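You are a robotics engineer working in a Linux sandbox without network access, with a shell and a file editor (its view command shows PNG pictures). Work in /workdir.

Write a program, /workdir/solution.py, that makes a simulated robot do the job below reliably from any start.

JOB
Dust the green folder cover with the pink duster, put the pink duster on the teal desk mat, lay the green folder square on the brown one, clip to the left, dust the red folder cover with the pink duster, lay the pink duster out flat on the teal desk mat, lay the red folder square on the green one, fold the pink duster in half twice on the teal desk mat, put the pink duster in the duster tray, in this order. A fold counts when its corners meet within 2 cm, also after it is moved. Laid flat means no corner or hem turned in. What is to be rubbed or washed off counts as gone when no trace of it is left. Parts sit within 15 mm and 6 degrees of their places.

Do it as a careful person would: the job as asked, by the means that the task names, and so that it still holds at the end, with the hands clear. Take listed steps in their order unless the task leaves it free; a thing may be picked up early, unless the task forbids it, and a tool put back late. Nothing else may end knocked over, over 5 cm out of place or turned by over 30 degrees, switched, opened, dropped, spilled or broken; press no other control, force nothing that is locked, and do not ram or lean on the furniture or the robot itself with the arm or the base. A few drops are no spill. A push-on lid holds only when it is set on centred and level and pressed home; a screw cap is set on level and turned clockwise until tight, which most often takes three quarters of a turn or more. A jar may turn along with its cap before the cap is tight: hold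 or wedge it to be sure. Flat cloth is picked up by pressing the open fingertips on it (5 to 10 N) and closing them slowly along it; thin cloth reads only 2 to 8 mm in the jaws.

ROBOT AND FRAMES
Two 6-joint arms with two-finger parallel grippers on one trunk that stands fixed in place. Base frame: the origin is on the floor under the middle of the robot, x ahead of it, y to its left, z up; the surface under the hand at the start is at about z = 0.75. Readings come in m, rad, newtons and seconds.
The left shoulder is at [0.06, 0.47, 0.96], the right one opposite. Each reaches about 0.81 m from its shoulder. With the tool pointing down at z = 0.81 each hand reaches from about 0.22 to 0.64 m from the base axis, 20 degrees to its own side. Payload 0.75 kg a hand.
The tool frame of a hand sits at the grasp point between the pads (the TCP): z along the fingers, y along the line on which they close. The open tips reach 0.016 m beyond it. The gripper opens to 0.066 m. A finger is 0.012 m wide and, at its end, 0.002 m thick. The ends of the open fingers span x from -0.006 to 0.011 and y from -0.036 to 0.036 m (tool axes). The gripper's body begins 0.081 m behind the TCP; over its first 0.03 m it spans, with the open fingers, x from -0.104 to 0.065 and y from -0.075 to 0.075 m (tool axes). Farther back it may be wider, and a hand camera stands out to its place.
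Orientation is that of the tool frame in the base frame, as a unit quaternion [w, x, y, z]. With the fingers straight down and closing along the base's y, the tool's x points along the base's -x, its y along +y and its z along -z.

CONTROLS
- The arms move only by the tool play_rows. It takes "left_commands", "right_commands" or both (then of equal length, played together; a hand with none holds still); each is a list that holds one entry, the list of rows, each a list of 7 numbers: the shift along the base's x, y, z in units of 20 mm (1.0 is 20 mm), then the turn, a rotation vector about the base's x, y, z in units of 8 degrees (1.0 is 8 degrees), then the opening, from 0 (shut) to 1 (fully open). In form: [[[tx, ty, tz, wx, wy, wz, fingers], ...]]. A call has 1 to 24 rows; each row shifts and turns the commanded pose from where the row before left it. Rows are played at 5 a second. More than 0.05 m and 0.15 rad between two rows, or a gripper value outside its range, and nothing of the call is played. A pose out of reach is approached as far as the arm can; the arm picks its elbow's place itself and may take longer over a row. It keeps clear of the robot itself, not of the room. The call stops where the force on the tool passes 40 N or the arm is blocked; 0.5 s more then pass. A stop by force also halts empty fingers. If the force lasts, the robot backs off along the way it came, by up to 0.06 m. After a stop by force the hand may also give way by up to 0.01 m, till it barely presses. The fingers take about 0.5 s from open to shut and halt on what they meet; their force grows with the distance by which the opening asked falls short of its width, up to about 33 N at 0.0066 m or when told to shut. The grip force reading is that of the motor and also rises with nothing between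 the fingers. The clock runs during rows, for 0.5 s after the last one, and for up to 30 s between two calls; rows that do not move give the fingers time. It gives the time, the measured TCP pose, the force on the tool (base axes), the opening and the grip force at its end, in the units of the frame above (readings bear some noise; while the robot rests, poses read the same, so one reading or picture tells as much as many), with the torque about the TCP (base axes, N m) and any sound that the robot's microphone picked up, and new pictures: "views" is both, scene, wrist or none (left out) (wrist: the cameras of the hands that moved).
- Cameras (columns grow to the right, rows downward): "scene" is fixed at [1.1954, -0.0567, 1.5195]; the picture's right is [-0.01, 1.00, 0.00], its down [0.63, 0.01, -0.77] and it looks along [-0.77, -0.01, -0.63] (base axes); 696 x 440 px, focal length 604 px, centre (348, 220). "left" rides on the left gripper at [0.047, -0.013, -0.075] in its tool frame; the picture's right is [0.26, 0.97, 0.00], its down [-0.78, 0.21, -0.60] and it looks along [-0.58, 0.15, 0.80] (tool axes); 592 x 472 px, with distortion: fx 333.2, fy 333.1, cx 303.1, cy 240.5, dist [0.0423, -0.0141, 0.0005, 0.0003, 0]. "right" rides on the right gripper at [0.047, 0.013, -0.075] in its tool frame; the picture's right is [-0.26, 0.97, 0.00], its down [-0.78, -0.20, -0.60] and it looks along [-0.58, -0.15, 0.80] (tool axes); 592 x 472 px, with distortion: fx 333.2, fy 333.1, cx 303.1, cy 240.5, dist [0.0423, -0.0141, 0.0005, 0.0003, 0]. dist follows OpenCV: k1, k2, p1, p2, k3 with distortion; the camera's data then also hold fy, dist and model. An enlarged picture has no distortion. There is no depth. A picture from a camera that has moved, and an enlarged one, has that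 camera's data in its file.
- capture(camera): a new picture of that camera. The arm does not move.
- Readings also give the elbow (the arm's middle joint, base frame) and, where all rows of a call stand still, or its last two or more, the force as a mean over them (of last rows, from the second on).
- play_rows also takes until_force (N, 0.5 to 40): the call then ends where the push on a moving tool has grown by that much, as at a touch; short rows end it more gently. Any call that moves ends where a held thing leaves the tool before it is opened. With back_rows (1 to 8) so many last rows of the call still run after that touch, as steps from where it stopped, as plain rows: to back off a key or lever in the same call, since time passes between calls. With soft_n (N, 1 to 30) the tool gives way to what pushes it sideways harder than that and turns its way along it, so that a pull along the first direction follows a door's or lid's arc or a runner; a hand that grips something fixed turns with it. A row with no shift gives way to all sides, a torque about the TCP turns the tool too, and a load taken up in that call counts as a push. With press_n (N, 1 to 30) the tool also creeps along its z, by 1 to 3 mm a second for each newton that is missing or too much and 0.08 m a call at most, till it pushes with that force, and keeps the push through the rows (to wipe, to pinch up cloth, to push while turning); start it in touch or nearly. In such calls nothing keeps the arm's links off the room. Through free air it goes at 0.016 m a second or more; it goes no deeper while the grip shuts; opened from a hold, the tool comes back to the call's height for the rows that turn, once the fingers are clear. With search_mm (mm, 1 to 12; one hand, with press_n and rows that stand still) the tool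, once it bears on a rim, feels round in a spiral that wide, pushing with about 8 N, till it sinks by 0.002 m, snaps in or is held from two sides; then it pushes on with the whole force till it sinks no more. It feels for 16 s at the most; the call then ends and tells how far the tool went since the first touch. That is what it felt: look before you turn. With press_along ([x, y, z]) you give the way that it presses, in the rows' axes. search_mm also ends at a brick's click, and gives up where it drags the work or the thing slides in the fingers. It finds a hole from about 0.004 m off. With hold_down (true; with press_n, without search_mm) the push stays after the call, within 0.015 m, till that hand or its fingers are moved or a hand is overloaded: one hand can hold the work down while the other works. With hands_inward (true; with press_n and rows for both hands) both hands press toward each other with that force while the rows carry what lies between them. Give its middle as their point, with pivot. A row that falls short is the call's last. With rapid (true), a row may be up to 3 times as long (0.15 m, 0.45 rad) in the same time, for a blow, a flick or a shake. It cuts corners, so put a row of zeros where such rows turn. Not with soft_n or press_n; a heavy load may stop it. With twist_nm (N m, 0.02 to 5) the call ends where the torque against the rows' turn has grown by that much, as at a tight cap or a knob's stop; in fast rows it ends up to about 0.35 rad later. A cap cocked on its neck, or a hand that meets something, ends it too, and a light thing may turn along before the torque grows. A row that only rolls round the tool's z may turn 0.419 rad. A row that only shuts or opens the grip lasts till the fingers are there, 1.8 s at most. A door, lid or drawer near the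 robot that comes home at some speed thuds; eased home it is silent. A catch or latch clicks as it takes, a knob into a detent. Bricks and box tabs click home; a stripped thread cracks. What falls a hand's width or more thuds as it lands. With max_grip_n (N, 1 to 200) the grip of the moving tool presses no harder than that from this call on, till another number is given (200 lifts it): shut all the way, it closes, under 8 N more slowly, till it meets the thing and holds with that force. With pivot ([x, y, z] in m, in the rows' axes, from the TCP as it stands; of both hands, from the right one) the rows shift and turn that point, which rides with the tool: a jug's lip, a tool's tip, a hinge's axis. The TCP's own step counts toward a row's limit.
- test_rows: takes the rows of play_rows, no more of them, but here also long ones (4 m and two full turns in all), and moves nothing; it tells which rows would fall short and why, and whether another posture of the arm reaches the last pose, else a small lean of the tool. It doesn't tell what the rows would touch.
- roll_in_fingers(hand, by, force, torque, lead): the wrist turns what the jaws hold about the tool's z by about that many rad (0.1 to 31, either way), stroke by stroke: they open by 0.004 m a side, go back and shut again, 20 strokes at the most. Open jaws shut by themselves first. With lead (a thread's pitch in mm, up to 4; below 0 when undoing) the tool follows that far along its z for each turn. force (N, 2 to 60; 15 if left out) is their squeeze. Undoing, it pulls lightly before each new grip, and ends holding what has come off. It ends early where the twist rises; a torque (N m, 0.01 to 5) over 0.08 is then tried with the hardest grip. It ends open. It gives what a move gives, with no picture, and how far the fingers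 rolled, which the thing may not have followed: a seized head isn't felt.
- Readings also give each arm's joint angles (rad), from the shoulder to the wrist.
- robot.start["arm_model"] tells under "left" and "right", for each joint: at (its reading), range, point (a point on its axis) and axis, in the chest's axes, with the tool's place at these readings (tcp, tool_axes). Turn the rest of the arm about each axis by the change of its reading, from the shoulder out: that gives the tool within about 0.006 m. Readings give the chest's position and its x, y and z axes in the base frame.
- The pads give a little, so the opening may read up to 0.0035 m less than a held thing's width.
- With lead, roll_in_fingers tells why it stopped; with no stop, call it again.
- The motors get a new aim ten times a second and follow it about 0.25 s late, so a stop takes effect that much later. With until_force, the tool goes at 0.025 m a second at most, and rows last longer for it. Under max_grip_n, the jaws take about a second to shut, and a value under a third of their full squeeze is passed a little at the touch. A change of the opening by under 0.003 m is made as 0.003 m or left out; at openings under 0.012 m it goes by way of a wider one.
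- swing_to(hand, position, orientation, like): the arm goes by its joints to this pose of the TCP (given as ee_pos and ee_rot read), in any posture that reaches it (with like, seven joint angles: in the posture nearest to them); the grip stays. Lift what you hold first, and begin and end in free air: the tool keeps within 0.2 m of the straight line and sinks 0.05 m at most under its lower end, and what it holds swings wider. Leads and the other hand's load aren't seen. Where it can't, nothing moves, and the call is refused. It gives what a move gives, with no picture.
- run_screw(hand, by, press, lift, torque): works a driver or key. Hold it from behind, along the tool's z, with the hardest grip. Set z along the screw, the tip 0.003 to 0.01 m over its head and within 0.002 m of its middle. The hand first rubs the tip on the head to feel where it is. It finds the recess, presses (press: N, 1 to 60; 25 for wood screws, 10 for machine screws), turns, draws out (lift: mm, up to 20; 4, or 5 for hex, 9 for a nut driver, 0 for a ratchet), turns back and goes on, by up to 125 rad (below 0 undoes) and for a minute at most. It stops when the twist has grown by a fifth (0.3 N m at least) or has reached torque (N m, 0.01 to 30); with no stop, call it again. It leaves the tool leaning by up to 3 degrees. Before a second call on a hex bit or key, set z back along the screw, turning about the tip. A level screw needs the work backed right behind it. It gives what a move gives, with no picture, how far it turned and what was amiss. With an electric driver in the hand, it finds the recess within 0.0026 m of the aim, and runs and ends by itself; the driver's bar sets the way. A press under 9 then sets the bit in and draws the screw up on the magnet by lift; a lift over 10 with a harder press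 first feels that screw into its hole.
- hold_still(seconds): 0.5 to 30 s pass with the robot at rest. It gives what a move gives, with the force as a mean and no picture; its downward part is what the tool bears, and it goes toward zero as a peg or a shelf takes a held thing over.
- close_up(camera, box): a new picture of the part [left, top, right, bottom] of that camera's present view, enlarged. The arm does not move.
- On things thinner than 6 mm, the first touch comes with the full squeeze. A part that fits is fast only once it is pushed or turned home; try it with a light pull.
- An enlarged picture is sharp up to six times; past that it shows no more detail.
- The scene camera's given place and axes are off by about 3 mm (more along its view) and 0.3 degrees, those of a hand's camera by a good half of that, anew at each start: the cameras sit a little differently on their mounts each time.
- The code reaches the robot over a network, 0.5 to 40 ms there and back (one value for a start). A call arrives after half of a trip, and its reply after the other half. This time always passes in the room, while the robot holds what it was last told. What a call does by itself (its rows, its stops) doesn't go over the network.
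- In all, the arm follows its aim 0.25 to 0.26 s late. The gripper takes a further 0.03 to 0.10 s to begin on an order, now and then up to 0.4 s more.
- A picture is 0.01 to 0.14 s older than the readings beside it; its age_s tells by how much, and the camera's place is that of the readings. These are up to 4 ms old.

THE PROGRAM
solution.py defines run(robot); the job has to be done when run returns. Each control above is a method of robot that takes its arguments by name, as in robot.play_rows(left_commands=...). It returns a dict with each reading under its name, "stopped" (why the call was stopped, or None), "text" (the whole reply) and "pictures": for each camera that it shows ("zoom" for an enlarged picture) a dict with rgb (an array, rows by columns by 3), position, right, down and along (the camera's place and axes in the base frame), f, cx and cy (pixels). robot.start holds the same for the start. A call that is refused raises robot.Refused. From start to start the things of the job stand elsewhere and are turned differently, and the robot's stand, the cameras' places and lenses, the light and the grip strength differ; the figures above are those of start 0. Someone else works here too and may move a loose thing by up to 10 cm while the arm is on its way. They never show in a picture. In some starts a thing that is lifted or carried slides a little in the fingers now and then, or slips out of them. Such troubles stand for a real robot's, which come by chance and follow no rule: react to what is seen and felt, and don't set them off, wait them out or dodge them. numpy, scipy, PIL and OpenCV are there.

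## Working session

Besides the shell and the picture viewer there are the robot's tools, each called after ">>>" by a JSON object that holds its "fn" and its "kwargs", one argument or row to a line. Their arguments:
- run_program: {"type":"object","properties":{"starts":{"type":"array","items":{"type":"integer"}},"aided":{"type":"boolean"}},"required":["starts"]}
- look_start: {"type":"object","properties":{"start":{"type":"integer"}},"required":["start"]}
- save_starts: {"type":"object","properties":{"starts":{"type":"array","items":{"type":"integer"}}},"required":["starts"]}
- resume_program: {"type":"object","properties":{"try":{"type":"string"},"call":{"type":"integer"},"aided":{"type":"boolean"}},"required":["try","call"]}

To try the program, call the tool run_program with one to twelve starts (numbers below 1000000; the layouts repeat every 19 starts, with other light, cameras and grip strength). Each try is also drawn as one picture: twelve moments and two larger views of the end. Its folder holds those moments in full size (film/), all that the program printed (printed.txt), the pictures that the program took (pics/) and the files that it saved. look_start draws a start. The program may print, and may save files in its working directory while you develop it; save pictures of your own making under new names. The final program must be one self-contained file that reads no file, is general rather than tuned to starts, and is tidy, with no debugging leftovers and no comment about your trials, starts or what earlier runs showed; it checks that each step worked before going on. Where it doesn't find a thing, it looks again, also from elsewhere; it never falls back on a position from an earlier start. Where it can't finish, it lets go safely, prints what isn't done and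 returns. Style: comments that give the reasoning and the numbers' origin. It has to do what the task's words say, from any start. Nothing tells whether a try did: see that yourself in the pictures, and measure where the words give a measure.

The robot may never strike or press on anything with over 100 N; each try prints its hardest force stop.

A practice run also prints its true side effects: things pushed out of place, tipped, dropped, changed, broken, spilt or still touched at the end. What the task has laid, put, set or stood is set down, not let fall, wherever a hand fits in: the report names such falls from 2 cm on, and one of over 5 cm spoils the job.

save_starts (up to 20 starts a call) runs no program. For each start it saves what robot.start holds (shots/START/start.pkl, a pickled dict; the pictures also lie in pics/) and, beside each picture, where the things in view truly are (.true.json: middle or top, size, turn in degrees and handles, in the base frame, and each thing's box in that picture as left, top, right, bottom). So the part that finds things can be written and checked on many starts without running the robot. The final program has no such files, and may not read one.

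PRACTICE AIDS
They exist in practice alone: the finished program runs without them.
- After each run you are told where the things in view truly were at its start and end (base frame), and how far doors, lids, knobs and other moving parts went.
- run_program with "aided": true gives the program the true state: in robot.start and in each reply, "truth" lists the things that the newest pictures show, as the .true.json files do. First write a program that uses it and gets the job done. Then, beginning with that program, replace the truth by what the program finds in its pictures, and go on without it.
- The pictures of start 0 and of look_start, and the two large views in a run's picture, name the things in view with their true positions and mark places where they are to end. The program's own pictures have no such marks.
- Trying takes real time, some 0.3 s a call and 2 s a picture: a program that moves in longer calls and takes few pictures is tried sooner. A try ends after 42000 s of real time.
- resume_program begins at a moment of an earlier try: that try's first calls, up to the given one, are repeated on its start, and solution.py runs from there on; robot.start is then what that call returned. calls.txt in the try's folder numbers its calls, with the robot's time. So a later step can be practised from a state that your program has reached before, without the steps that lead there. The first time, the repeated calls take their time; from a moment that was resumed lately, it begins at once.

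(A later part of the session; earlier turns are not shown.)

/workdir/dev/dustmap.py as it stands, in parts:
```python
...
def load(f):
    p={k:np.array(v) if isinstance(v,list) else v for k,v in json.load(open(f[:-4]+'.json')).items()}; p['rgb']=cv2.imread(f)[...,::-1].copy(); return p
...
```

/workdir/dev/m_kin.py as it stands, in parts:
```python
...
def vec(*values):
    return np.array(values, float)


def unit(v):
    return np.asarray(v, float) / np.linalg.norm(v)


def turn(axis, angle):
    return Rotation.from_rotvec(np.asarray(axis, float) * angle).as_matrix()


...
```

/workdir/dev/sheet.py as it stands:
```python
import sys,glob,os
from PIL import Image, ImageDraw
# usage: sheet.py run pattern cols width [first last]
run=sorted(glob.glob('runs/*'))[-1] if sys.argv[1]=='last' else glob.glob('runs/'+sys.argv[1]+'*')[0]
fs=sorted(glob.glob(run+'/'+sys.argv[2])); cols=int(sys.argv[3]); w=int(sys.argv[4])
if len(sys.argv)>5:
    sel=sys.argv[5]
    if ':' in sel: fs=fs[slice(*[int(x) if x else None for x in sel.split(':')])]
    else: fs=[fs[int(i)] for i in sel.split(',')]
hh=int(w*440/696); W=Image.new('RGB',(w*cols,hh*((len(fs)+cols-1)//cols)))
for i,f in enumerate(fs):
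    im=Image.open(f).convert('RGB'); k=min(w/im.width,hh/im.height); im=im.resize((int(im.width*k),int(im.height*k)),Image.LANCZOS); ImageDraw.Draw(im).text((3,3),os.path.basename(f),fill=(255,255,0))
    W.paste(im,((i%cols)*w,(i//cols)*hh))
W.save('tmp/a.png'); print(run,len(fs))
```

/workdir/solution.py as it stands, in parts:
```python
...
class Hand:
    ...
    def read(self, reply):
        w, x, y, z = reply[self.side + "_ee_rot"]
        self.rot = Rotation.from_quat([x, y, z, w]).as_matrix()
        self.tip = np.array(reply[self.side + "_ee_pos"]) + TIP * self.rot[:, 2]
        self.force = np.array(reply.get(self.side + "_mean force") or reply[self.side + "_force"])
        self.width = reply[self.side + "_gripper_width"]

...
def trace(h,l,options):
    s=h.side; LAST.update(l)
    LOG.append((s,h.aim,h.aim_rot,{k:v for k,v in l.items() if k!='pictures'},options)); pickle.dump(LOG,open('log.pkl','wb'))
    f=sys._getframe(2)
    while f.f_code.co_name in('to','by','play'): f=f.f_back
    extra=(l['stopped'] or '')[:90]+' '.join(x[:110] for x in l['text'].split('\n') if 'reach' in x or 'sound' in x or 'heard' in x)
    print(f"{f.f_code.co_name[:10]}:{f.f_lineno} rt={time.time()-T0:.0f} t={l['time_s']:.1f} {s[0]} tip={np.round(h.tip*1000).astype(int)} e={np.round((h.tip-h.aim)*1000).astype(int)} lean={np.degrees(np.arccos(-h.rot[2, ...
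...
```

View /workdir/tmp/a.png

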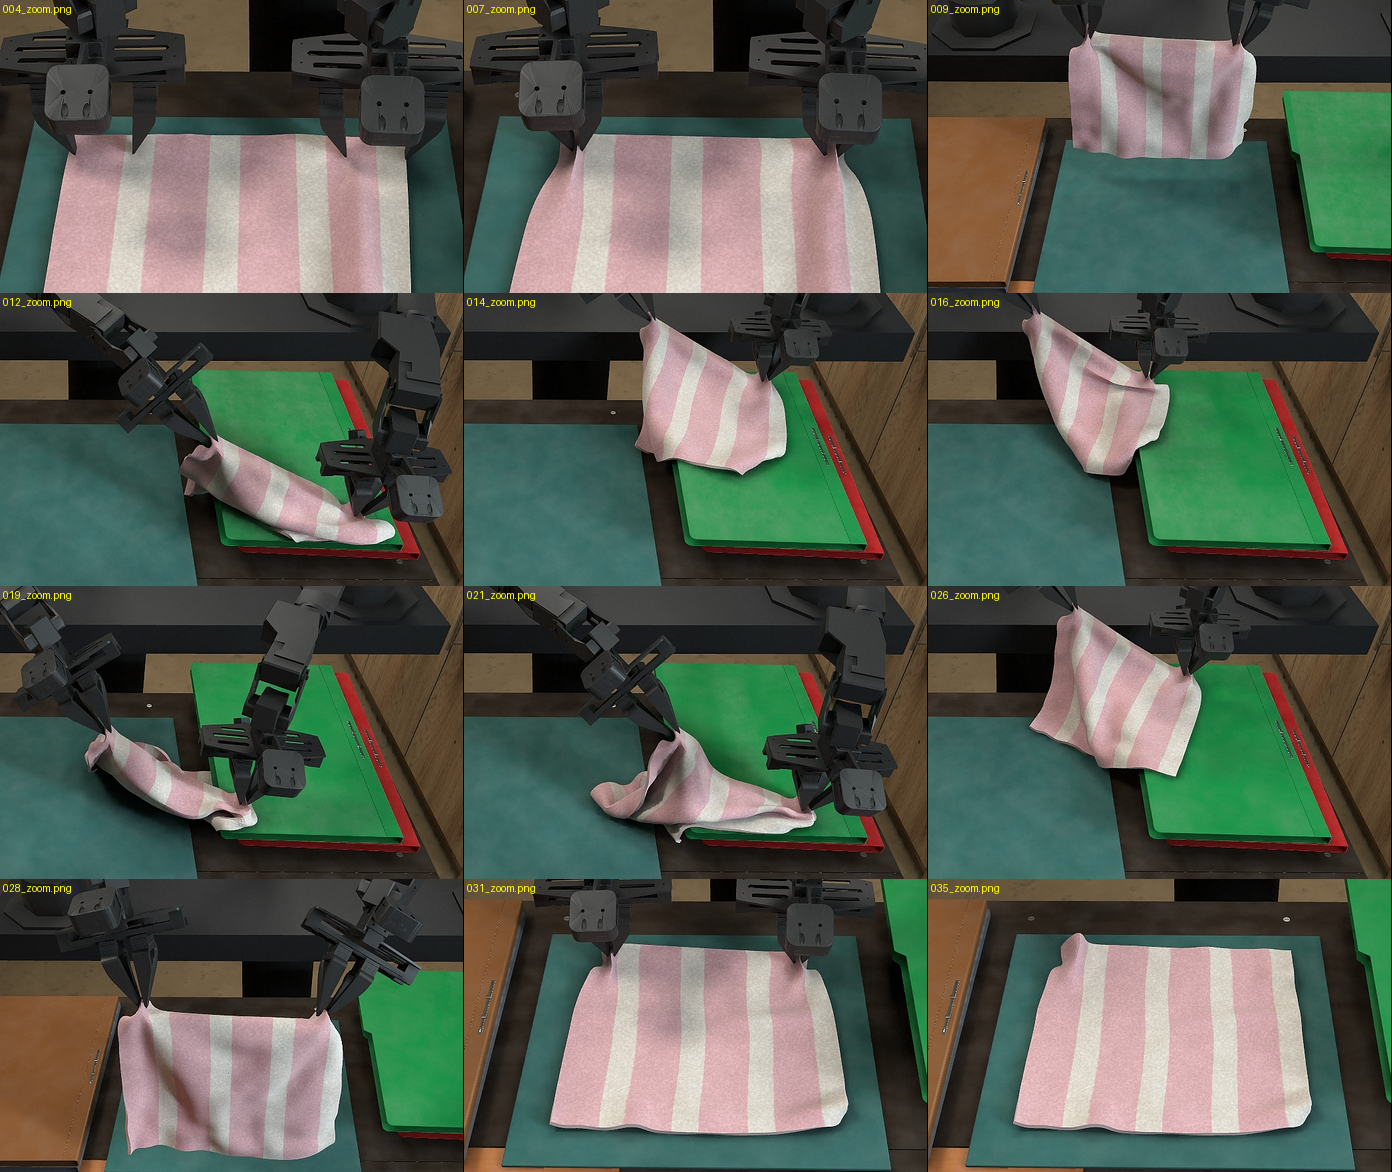

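View /workdir/tmp/b.png

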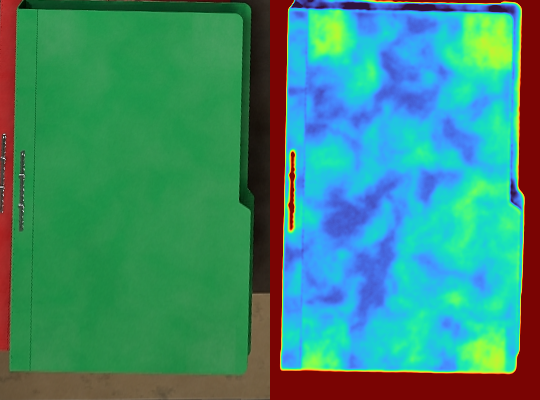

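```bash
cd /workdir; python3 dev/sheet.py 006_start8 'pics/*.png' 4 348 3:19; cp tmp/a.png tmp/b.png; grep -v 'red folder\|cover\|grey\|brown' runs/006_start8/printed.txt | head -32 | tail -29| cut -c1-110; python3 dev/sheet.py 006_start7 'pics/*.png' 4 348 3:15; cp tmp/a.png tmp/c.png;  python3 dev/sheet.py 006_start2 'pics/*.png' 4 348 3:15; python3 -c "
from PIL import Image
a=Image.open('tmp/a.png');c=Image.open('tmp/c.png');W=Image.new('RGB',(a.width,a.height+c.height));W.paste(a,(0,0));W.paste(c,(0,a.height));W.save('tmp/a.png')"
```

```text
runs/006_start8 14
expC:300 rt=20 t=6.6 l tip=[439 391 796] e=[0 0 4] lean=1 F=[2 0 4] w=66.0 g=0 
    green folder [0.439, 0.227, 0.806] -86.0 0 None
    duster tray [0.438, 0.239, 0.767] -87.0 0 None
expC:302 rt=31 t=8.3 l tip=[436 341 792] e=[-3 10  0] lean=2 F=[-9  4  2] w=66.0 g=0 
    green folder [0.439, 0.188, 0.806] -86.0 0 None
    duster tray [0.438, 0.238, 0.767] -87.0 0 None
expC:303 rt=42 t=10.7 l tip=[ 304  400 1022] e=[4 0 2] lean=2 F=[ 6 -2  3] w=66.0 g=0 
[[-1.      0.      0.    ]
 [ 0.      0.5299  0.848 ]
 [-0.      0.848  -0.5299]]
expC:308 rt=77 t=15.1 r tip=[457  89 797] e=[-2 -6 -2] lean=58 F=[-10 -10   4] w=66.0 g=0 
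    green folder [0.439, 0.188, 0.806] -86.0 0 None
    duster tray [0.438, 0.238, 0.767] -87.0 0 None
expC:310 rt=88 t=16.2 r tip=[458  91 797] e=[-1 -5 -2] lean=58 F=[-9 -9  4] w=35.1 g=1 
    green folder [0.439, 0.188, 0.806] -86.0 0 None
    duster tray [0.438, 0.238, 0.767] -87.0 0 None
expC:311 rt=109 t=18.6 r tip=[458 108 873] e=[ -1  -8 -28] lean=56 F=[-1 -2 -6] w=16.6 g=24 
    green folder [0.44, 0.202, 0.843] -87.0 19 None
    duster tray [0.439, 0.239, 0.767] -87.0 0 None
expC:312 rt=122 t=20.3 r tip=[454 113 924] e=[ -5  -2 -38] lean=56 F=[  1   3 -10] w=13.5 g=33 
    green folder [0.442, 0.197, 0.869] -90.0 33 None
    duster tray [0.439, 0.239, 0.767] -87.0 0 None
expC:313 rt=134 t=21.6 r tip=[454 113 924] e=[ -5  -3 -37] lean=56 F=[ 1  2 -9] w=13.5 g=33 
expC:315 rt=157 t=26.4 r tip=[ 497 -502  949] e=[-3  0 -1] lean=59 F=[-9  5 -3] w=13.8 g=33 
    green folder [0.486, -0.417, 0.895] -91.0 33 None
    duster tray [0.439, 0.239, 0.767] -87.0 0 None
expC:316 rt=165 t=28.2 r tip=[ 500 -503  900] e=[ 0 -2  5] lean=59 F=[ 2 -2  3] w=13.5 g=33 
    green folder [0.489, -0.418, 0.847] -91.0 33 None
    duster tray [0.439, 0.239, 0.767] -87.0 0 None
runs/006_start7 10
runs/006_start2 10
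```

View /workdir/tmp/b.png

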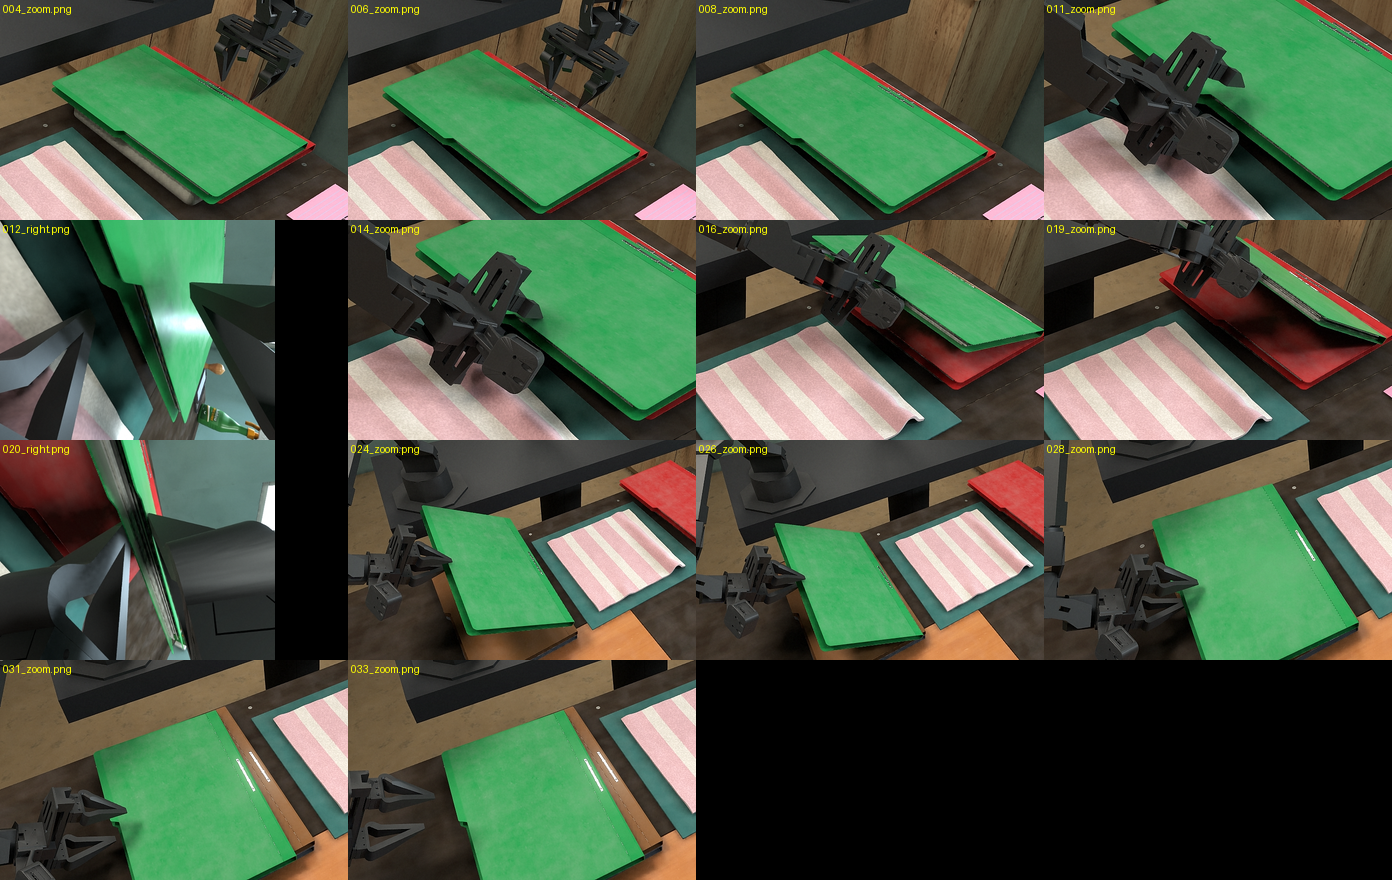

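View /workdir/tmp/a.png

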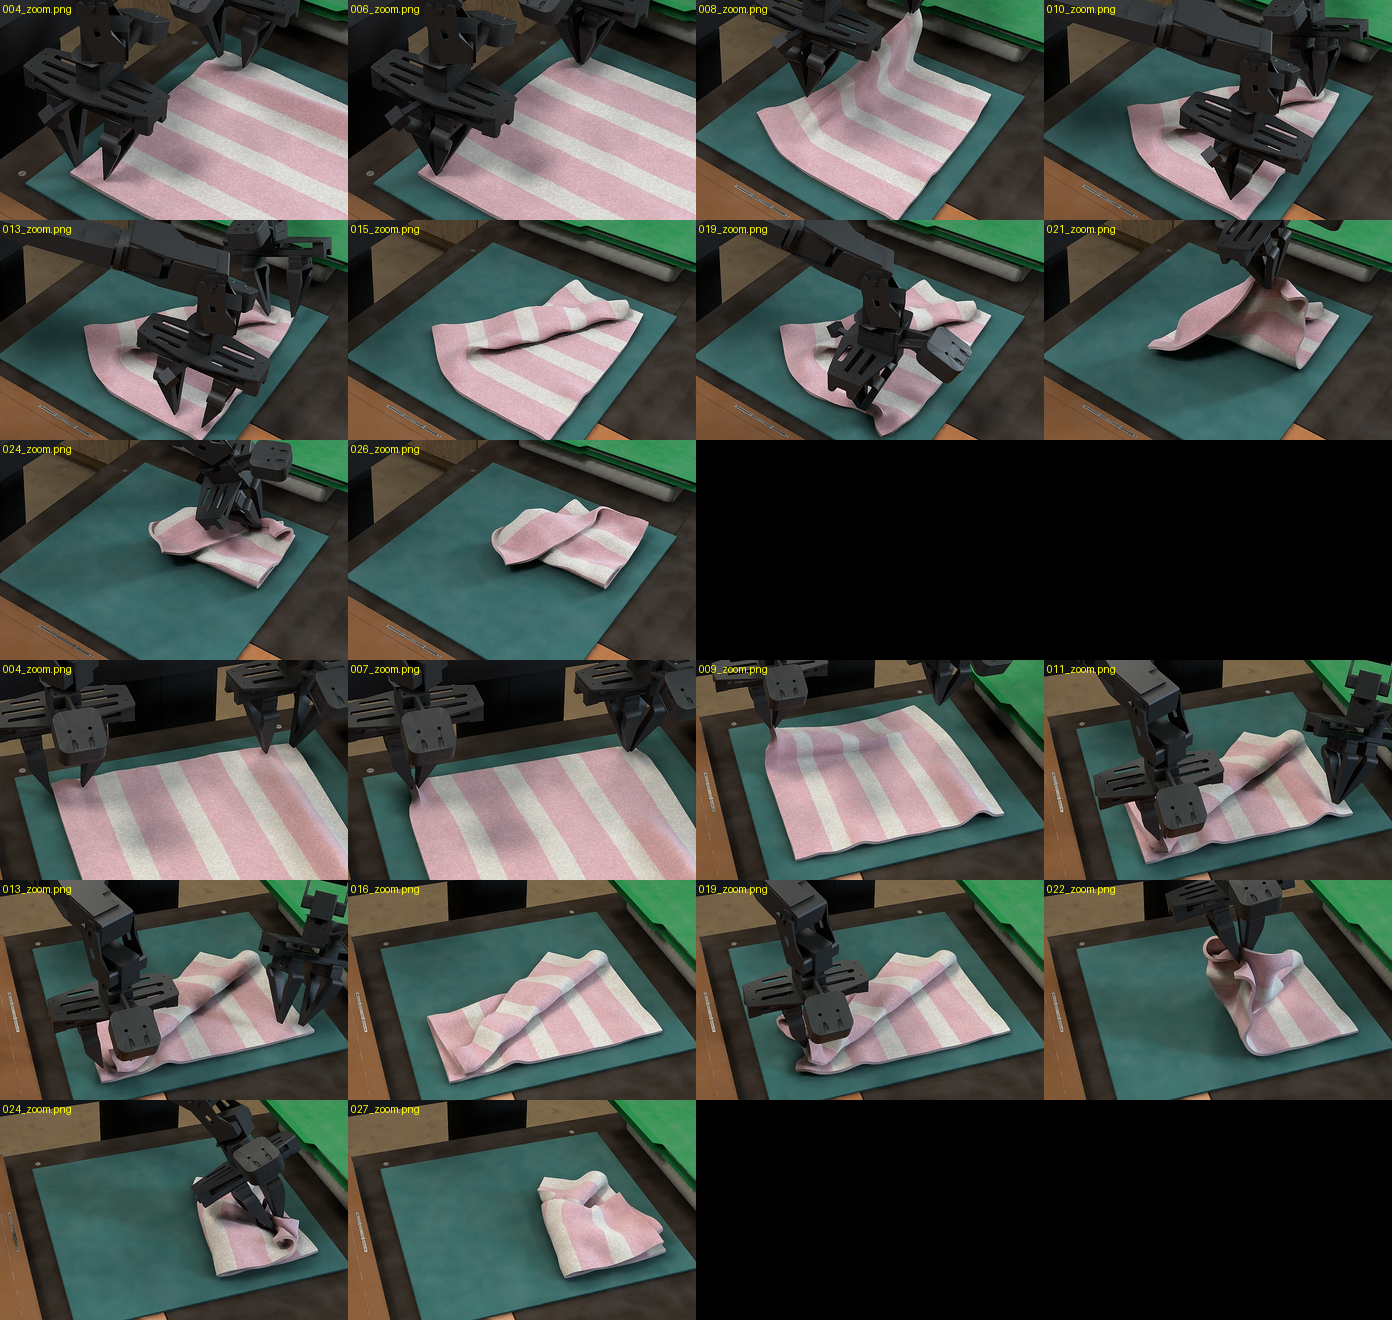

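```bash
cd /workdir; cat runs/006_start7/calls.txt | head -8; python3 - <<'EOF'
import pickle,json,numpy as np,cv2
from scipy.optimize import least_squares
from scipy.spatial.transform import Rotation as Ro
np.set_printoptions(precision=1,suppress=True)
L=pickle.load(open('runs/006_start7/log.pkl','rb'))
print('\n'.join(l for l in L[4][3]['text'].split('\n') if not any(k in l for k in('chest','elbow','ee_','joint','torque'))))
for s in range(19):
    d=pickle.load(open(f'shots/{s}/start.pkl','rb')); p=d['pictures']['right']
    T=json.load(open(f'shots/{s}/pics/000_right.true.json'))['things']
    obs=[]
    for t in T:
        if t['name']=='teal desk mat' and 'box' in t:
            a=np.radians(t['yaw']); R=Ro.from_rotvec([0,0,a]).as_matrix()
            obs.append((np.array([t['centre']+R@(np.array([i,j,k])*t['size'])/2 for i in(-1,1) for j in(-1,1) for k in (-1,1)]),t['box']))
        if t['name']=='pink duster': obs.append((np.array(t['own_corners']),t['box']))
    tcp=np.array(d['right_ee_pos']); A=np.array([p['right'],p['down'],p['along']]); K=np.array([[p['f'],0,p['cx']],[0,p['fy'],p['cy']],[0,0,1]])
    def res(x):
        R=Ro.from_rotvec(np.radians(x[:3])).as_matrix(); c=tcp+R@(p['position']-tcp)+x[3:]/1000; out=[]
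        for P,b in obs:
            uv=cv2.projectPoints((P-c)@(A@R.T).T,np.zeros(3),np.zeros(3),K,p['dist'])[0][:,0]
            out+=list(np.r_[uv.min(0),uv.max(0)]-b)
        return np.r_[out,x[3:]/5]
    r=least_squares(res,np.zeros(6)); print(s,r.x,np.abs(r.fun).max().round(1))
EOF
```

```text
1 2.2 s play_rows
2 5.8 s play_rows
3 5.8 s close_up
4 11.4 s play_rows
5 11.4 s close_up
6 13.2 s play_rows
7 13.2 s close_up
8 15.3 s play_rows
time_s: 11.4
left_force: [-5.7, 8.7, 11.6]
left_mean force: [-5.44, 8.29, 11.94]
left_gripper_width: 0.0021
left_grasp_force: 5.0
right_force: [-1.0, -1.3, 4.2]
right_mean force: [-0.61, -1.6, 4.13]
right_gripper_width: 0.0035
right_grasp_force: 32.6
0 [ 0.8 -2.4 -0.4  0.5  1.9 -2.6] 1.4
1 [-3.1 -4.6  1.3  4.4 -2.1 -1.5] 1.0
2 [-1.1 -0.8  4.3  4.8  1.  -2.6] 1.3
3 [ 0.9  1.5 -4.1  1.9 -0.2 -0.2] 1.1
4 [-2.5 -1.  -1.1  2.5 -6.7 -4.9] 4.5
5 [-2.3  4.9 -3.1  2.4 -2.2  4.9] 1.9
6 [  3.5   9.   13.1  61.2 -33.3  19.6] 21.5
7 [  3.    8.1   9.7  46.7 -29.9  11. ] 15.3
8 [ 1.   1.5  2.4  4.6 -4.3  5.4] 1.5
9 [-0.5  9.5 16.5 42.9 -4.2 15.4] 21.7
10 [-0.2 -1.4 -2.4  1.8  1.3 -0.4] 1.0
11 [ 2.9 -4.1  1.5  1.9  4.3 -2.7] 2.1
12 [ 0.8  1.2  2.9  1.3  1.1 -0.3] 0.9
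13 [ 2.7 -1.4 -3.4 -2.4 -3.5 -0. ] 3.5
14 [-0.  15.7 14.5 53.6  0.5  2.2] 20.5
15 [ 1.3  2.1  2.2  5.1 -6.7 -4.8] 3.9
16 [2.7 2.5 5.3 4.1 1.1 5.3] 2.4
17 [ 0.8 -1.5  0.2  2.1  1.4  1.4] 0.9
18 [-0.6  0.9  0.5  1.4  0.4  2.5] 0.7
```

```bash
cd /workdir
cat > dev/m_see.py <<'EOF'


# ----------------------------------------------------------------------------- seeing

# Sizes (length along x, width along y) and heights of the things of the job, in m.
TABLE_TOP, MAT_TOP, CLOTH_TOP = 0.750, 0.754, 0.759
MAT_SIZE, FOLDER_SIZE, TRAY_SIZE = (0.33, 0.37), (0.365, 0.233), (0.29, 0.225)
FOLDER_THICKNESS, TAB, TRAY_TOP = 0.014, 0.011, 0.785
DESK = (0.12, 0.90, -0.90, 0.55)        # the part of the desk that is searched: x and y ranges


class Pose:
    """Where a flat thing lies: its middle, at the height of its top, and its turn about z."""

    def __init__(self, x, y, z, yaw):
        self.middle, self.yaw = vec(x, y, z), yaw
        self.axes = turn(Z, yaw)
        self.ahead, self.left = self.axes[:, 0], self.axes[:, 1]

    def at(self, ahead, left, up=0.0):
        return self.middle + self.axes @ vec(ahead, left, up)

    def local(self, point):
        return (point - self.middle) @ self.axes

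    def moved(self, x, y, yaw=0.0, z=0.0):
        return Pose(*(self.middle + vec(x, y, z)), self.yaw + yaw)


class View:
    """A picture with its camera; tells where points of the base frame lie in it."""

    def __init__(self, picture):
        self.rgb = np.asarray(picture["rgb"], np.float32)
        self.position = np.array(picture["position"], float)
        self.axes = np.array([picture["right"], picture["down"], picture["along"]], float)
        self.focal = vec(picture["f"], picture.get("fy", picture["f"]))
        self.centre = vec(picture["cx"], picture["cy"])
        self.dist = np.array(picture.get("dist", np.zeros(5)), float)

    def corrected(self, rotation=np.eye(3), about=np.zeros(3), shift=np.zeros(3)):
        """The same picture from a camera turned about a point and shifted."""
        view = copy.copy(self)
        view.position = about + rotation @ (self.position - about) + shift
        view.axes = self.axes @ rotation.T
        return view

    def pixels(self, points):
        local = (np.asarray(points) - self.position) @ self.axes.T
        flat = local[..., :2] / np.maximum(local[..., 2:], 1e-3)
        square = np.minimum((flat**2).sum(-1, keepdims=True), 2.5)
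        # The tangential terms shift a point by under half a pixel and are left out.
        return flat * (1 + self.dist[0] * square + self.dist[1] * square**2) * self.focal + self.centre - 0.5

    def sample(self, image, points):
        """Values of a picture-sized array at the points; NaN outside the picture."""
        uv = self.pixels(points)
        return ndimage.map_coordinates(image, [uv[..., 1], uv[..., 0]], order=1, cval=np.nan, output=np.float32)

    def box(self, points, margin=6):
        uv = self.pixels(points)
        size = self.rgb.shape[1::-1]
        low = np.clip(uv.min(0) - margin, 0, np.subtract(size, 40))
        high = np.clip(uv.max(0) + margin, low + 40, size)
        return [int(v) for v in (*low, *high)]


def ramp(value, low, high):
    return np.clip((value - low) / (high - low), 0, 1)


def likeness(view, colour):
    """How much each pixel has the colour, 0 to 1. Ratios of channels stand up to exposure, and the
    limits lie midway between the things' own ratios, which leaves room for a colour cast."""
    r, g, b = np.moveaxis(cv2.GaussianBlur(view.rgb, (0, 0), 0.8) + 8, -1, 0)
    green_red, green_blue = np.log(g / r), np.log(g / b)
    if colour == "teal":
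        return ramp(green_red, 0.15, 0.40) * ramp(green_blue, 0.42, 0.28)
    if colour == "green":
        return ramp(green_red, 0.20, 0.45) * ramp(green_blue, 0.24, 0.36)
    if colour == "red":
        return ramp(-green_red, 0.60, 0.80) * ramp(green_blue, 0.45, 0.30) * ramp(r, 45, 70)
    if colour == "brown":
        return ramp(-green_red, 0.12, 0.25) * ramp(green_blue, 0.20, 0.40) * ramp(r, 75, 100)
    return ramp(np.minimum(np.minimum(r, g), b), 65, 105) * ramp(green_red, 0.30, 0.18) * ramp(green_blue, 0.40, 0.28)


class Plan:
    """A level grid in the base frame, to look at a picture from above."""

    def __init__(self, pose, x0, x1, y0, y1, cell):
        self.cell = cell
        ahead, left = np.meshgrid(np.arange(x0, x1, cell), np.arange(y0, y1, cell), indexing="ij")
        self.local = np.stack([ahead, left, np.zeros_like(left)], -1)
        self.points = pose.middle + self.local @ pose.axes.T

    @classmethod
    def of_desk(cls, height, cell=0.004):
        return cls(Pose(0, 0, height, 0), *DESK, cell)


def largest_patch(mask):
    labels, count = ndimage.label(mask)
    return labels == 1 + np.bincount(labels.ravel())[1:].argmax() if count else mask


def outline(corners, spacing=0.008):
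    """Points along a counter-clockwise polygon, with their outward normals."""
    corners = np.array([(*corner, 0.0) for corner in corners])
    points, normals = [], []
    for a, b in zip(corners, np.roll(corners, -1, 0)):
        count = max(1, int(np.linalg.norm(b - a) / spacing))
        points += [a + (b - a) * (i + 0.5) / count for i in range(count)]
        normals += [np.cross(unit(b - a), Z)] * count
    return np.array(points), np.array(normals)


def rectangle(length, width):
    return [(length / 2, -width / 2), (length / 2, width / 2), (-length / 2, width / 2), (-length / 2, -width / 2)]


MAT_OUTLINE = outline(rectangle(*MAT_SIZE))
TRAY_OUTLINE = outline(rectangle(*TRAY_SIZE))
FOLDER_OUTLINE = outline(rectangle(*FOLDER_SIZE)[:3] + [
    (-FOLDER_SIZE[0] / 2, -FOLDER_SIZE[1] / 2 - TAB), (-0.008, -FOLDER_SIZE[1] / 2 - TAB), (0.002, -FOLDER_SIZE[1] / 2)])


def edge_contrast(view, image, pose, shape, gap, thickness=0.0):
    """Mean of inside less outside along a thing's silhouette; it peaks at the thing's true pose.
    On sides that face the camera the silhouette runs along the thing's foot."""
    points, normals = pose.middle + shape[0] @ pose.axes.T, shape[1] @ pose.axes.T
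    points = points - thickness * Z * (((view.position - points) * normals).sum(1, keepdims=True) > 0)
    offsets = gap * vec(0.2, 0.6, 1.0)[:, None, None] * normals
    values = view.sample(image, np.array([points - offsets, points + offsets]))
    return np.nan_to_num(values[0] - values[1]).mean()


def climb(score, start, steps, gaps):
    """Maximise score(parameters, gap) by pattern search; the steps shrink with the gap."""
    best = np.array(start, float)
    for gap in gaps:
        value = score(best, gap)
        for scale in (0.6, 0.3, 0.12):
            for _ in range(25):
                moves = np.diag(steps) * gap * scale
                trials = np.r_[best + moves, best - moves]
                values = np.array([score(trial, gap) for trial in trials])
                # Moving along all rising axes at once gets along ridges that no single axis follows.
                slope = values[:len(best)] - values[len(best):]
                joint = best + slope / (np.abs(slope).max() + 1e-12) @ moves
                trials, values = np.r_[trials, [joint]], np.r_[values, score(joint, gap)]
                if values.max() <= value + 1e-6:
                    break
                best, value = trials[values.argmax()], values.max()
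    return best, value


def fit_pose(view, image, guess, shape, thickness, gaps=(0.016, 0.008, 0.004)):
    def score(change, gap):
        return edge_contrast(view, image, guess.moved(*change), shape, gap, thickness)

    change, value = climb(score, np.zeros(3), (1, 1, 6), gaps)
    return guess.moved(*change), value


def search_pose(view, image, height, size, shape, thickness, turns=range(-45, 46, 3)):
    """Try the thing's outline all over the desk, then refine the best places."""
    plan = Plan.of_desk(height - thickness / 2)
    seen = view.sample(image, plan.points)
    known, seen = np.isfinite(seen).astype(np.float32), np.nan_to_num(seen)
    found = []
    for yaw in np.radians(turns):
        window = Plan(Pose(0, 0, 0, -yaw), -0.24, 0.2401, -0.24, 0.2401, plan.cell).points
        outside = np.maximum(np.abs(window[..., 0]) - size[0] / 2, np.abs(window[..., 1]) - size[1] / 2)
        kernel = np.where(np.abs(outside) < 0.018, -np.sign(outside), 0).astype(np.float32)
        match = cv2.filter2D(seen - 0.5 * known, -1, kernel, borderType=cv2.BORDER_CONSTANT)
        found.append((match.max(), Pose(*plan.points.reshape(-1, 3)[match.argmax(), :2], height, yaw)))
    found.sort(key=lambda entry: -entry[0])
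    return max((fit_pose(view, image, pose, shape, thickness) for _, pose in found[:3]), key=lambda entry: entry[1])
EOF
sed -i '1i import copy\n' dev/m_kin.py
cat > dev/lib.py <<'EOF'
import pickle,json,glob,sys
for part in ('m_kin','m_move','m_see'): exec(open(f'/workdir/dev/{part}.py').read())
np.set_printoptions(precision=1,suppress=True,linewidth=200)
def loadpic(f):
    p=json.load(open(f[:-4]+'.json')); p['rgb']=cv2.imread(f)[...,::-1].copy(); return p
def start_truth(s):
    seen={}
    for c in ['scene','left','right']:
        for t in json.load(open(f'/workdir/shots/{s}/pics/000_{c}.true.json'))['things']:
            if 'centre' in t: seen[t['name']]=t
    return seen
def tpose(t): return Pose(*t['centre'][:2],t['foot_top_z'][1],np.radians(t['yaw']+90))
def err(p,t): return np.r_[(p.middle-t.middle)[:2]*1000,np.degrees(p.yaw-t.yaw)]
def draw(im,view,pose,shape,col=(255,255,0)):
    for u,v in view.pixels(pose.middle+shape[0]@pose.axes.T): cv2.circle(im,(int(round(u)),int(round(v))),1,col,-1)
def sheet(ims,cols,f='/workdir/tmp/a.png',k=1):
    ims=[cv2.resize(np.ascontiguousarray(i).astype('u1'),None,fx=k,fy=k,interpolation=cv2.INTER_AREA) for i in ims]
    h=max(i.shape[0] for i in ims); w=max(i.shape[1] for i in ims); W=np.zeros((h*((len(ims)+cols-1)//cols),w*cols,3),'u1')
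    for n,i in enumerate(ims): W[n//cols*h:n//cols*h+i.shape[0],n%cols*w:n%cols*w+i.shape[1]]=i if i.ndim==3 else i[...,None]
    cv2.imwrite(f,W[...,::-1])
EOF
cat > dev/tv1.py <<'EOF'
exec(open('/workdir/dev/lib.py').read())
import time
ims=[]
for s in [int(a) for a in sys.argv[1:]] or range(19):
    t0=time.time()
    d=pickle.load(open(f'shots/{s}/start.pkl','rb')); v=View(d['pictures']['scene']); T=start_truth(s)
    m,ms=search_pose(v,likeness(v,'teal'),MAT_TOP,MAT_SIZE,MAT_OUTLINE,.004)
    g,gs=search_pose(v,likeness(v,'green'),.813,FOLDER_SIZE,FOLDER_OUTLINE,.014)
    b,bs=search_pose(v,likeness(v,'brown'),.778,FOLDER_SIZE,FOLDER_OUTLINE,.014)
    print(s,'mat',err(m,tpose(T['teal desk mat'])),'%.2f'%ms,'green',err(g,tpose(T['green folder'])),'%.2f'%gs,'brown',b.middle[:2]*1000,'%.1f %.2f'%(np.degrees(b.yaw),bs),'%.1fs'%(time.time()-t0))
    im=np.stack([likeness(v,'brown')*.6+likeness(v,'red'),likeness(v,'green')+likeness(v,'brown')*.3,likeness(v,'teal')],-1)+likeness(v,'pale')[...,None]*.6
    im=(np.clip(im,0,1)*255).astype('u1').copy(); draw(im,v,b,FOLDER_OUTLINE); ims.append(im)
sheet(ims[:20],4,k=.5)
EOF
python3 dev/tv1.py
```

```text
0 mat [ 7.1  5.9 -0.3] 0.47 green [6.2 0.7 0.9] 0.55 brown [ 481.6 -421.1] 0.7 0.36 0.9s
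1 mat [ 3.4  0.4 -1.3] 0.33 green [  9.2 -17.3  -0.1] 0.36 brown [ 476.8 -424. ] 0.2 0.51 0.7s
2 mat [-4. -7. -0.] 0.62 green [ -5.4 -12.3   0.4] 0.55 brown [ 475.7 -434.2] 0.9 0.23 0.8s
3 mat [-5.8  0.  -0.5] 0.40 green [-4.1 -5.8 -0.1] 0.56 brown [ 420.7 -478.3] 0.6 0.38 0.8s
4 mat [-4.6  7.6 -0.4] 0.71 green [-6.   9.9 -1. ] 0.48 brown [ 418.  -520.4] 0.4 0.44 0.8s
5 mat [-5.7 -2.4 -0.5] 0.69 green [-5.2 -3.4 -0.1] 0.64 brown [ 420.4 -480. ] 0.7 0.51 0.8s
6 mat [-2.3 -3.9 -0.4] 0.53 green [-3.1 -8.  -0.5] 0.66 brown [ 419.3 -532.6] 0.6 0.44 0.8s
7 mat [ 1.1  4.7 -0.6] 0.62 green [4.  1.3 0.2] 0.51 brown [ 468.6 -419.4] 0.3 0.42 0.8s
8 mat [-2.3  0.3 -0. ] 0.65 green [-1.4 -3.2  0.1] 0.54 brown [ 470.9 -425.4] 0.2 0.53 0.8s
9 mat [-4.9  8.4 -0.5] 0.59 green [-5.8  8.6  0.2] 0.72 brown [ 417.2 -519.9] 0.6 0.45 0.8s
10 mat [-2.3 -2.4  0.6] 0.46 green [-5.6 -5.9 -1.2] 0.50 brown [ 427.2 -578.5] 0.9 0.31 0.8s
11 mat [ 3.5  0.2 -0.1] 0.58 green [ 1.5 -4.2  0.3] 0.57 brown [ 480.3 -422.6] 0.6 0.46 0.8s
12 mat [-5.   9.5 -0.6] 0.65 green [-4.   9.1  0.1] 0.52 brown [ 468.2 -416. ] -0.2 0.36 0.8s
13 mat [-0.1  2.5 -0.7] 0.61 green [-1.  -0.2 -0.1] 0.56 brown [ 527.3 -421.9] 0.4 0.57 0.7s
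14 mat [-2.9  7.1 -1.1] 0.31 green [-1.1  2.8 -0.2] 0.63 brown [ 419.1 -522.6] 0.3 0.42 0.8s
15 mat [ 6.4 -2.9 -0.1] 0.58 green [ 7.  -8.1  1.1] 0.49 brown [ 481.2 -479.8] 0.7 0.35 0.8s
16 mat [ 4.9  6.  -0.7] 0.56 green [4.1 6.5 0.2] 0.56 brown [ 430.  -419.8] -0.1 0.57 0.7s
17 mat [ 1.5  5.2 -0. ] 0.61 green [0.4 0.2 0. ] 0.51 brown [ 478.4 -419.3] 0.3 0.36 0.8s
18 mat [-8.9  0.1  0.1] 0.44 green [-7.2 -1.1  0. ] 0.58 brown [ 464.2 -417.6] 0.7 0.05 0.8s
```

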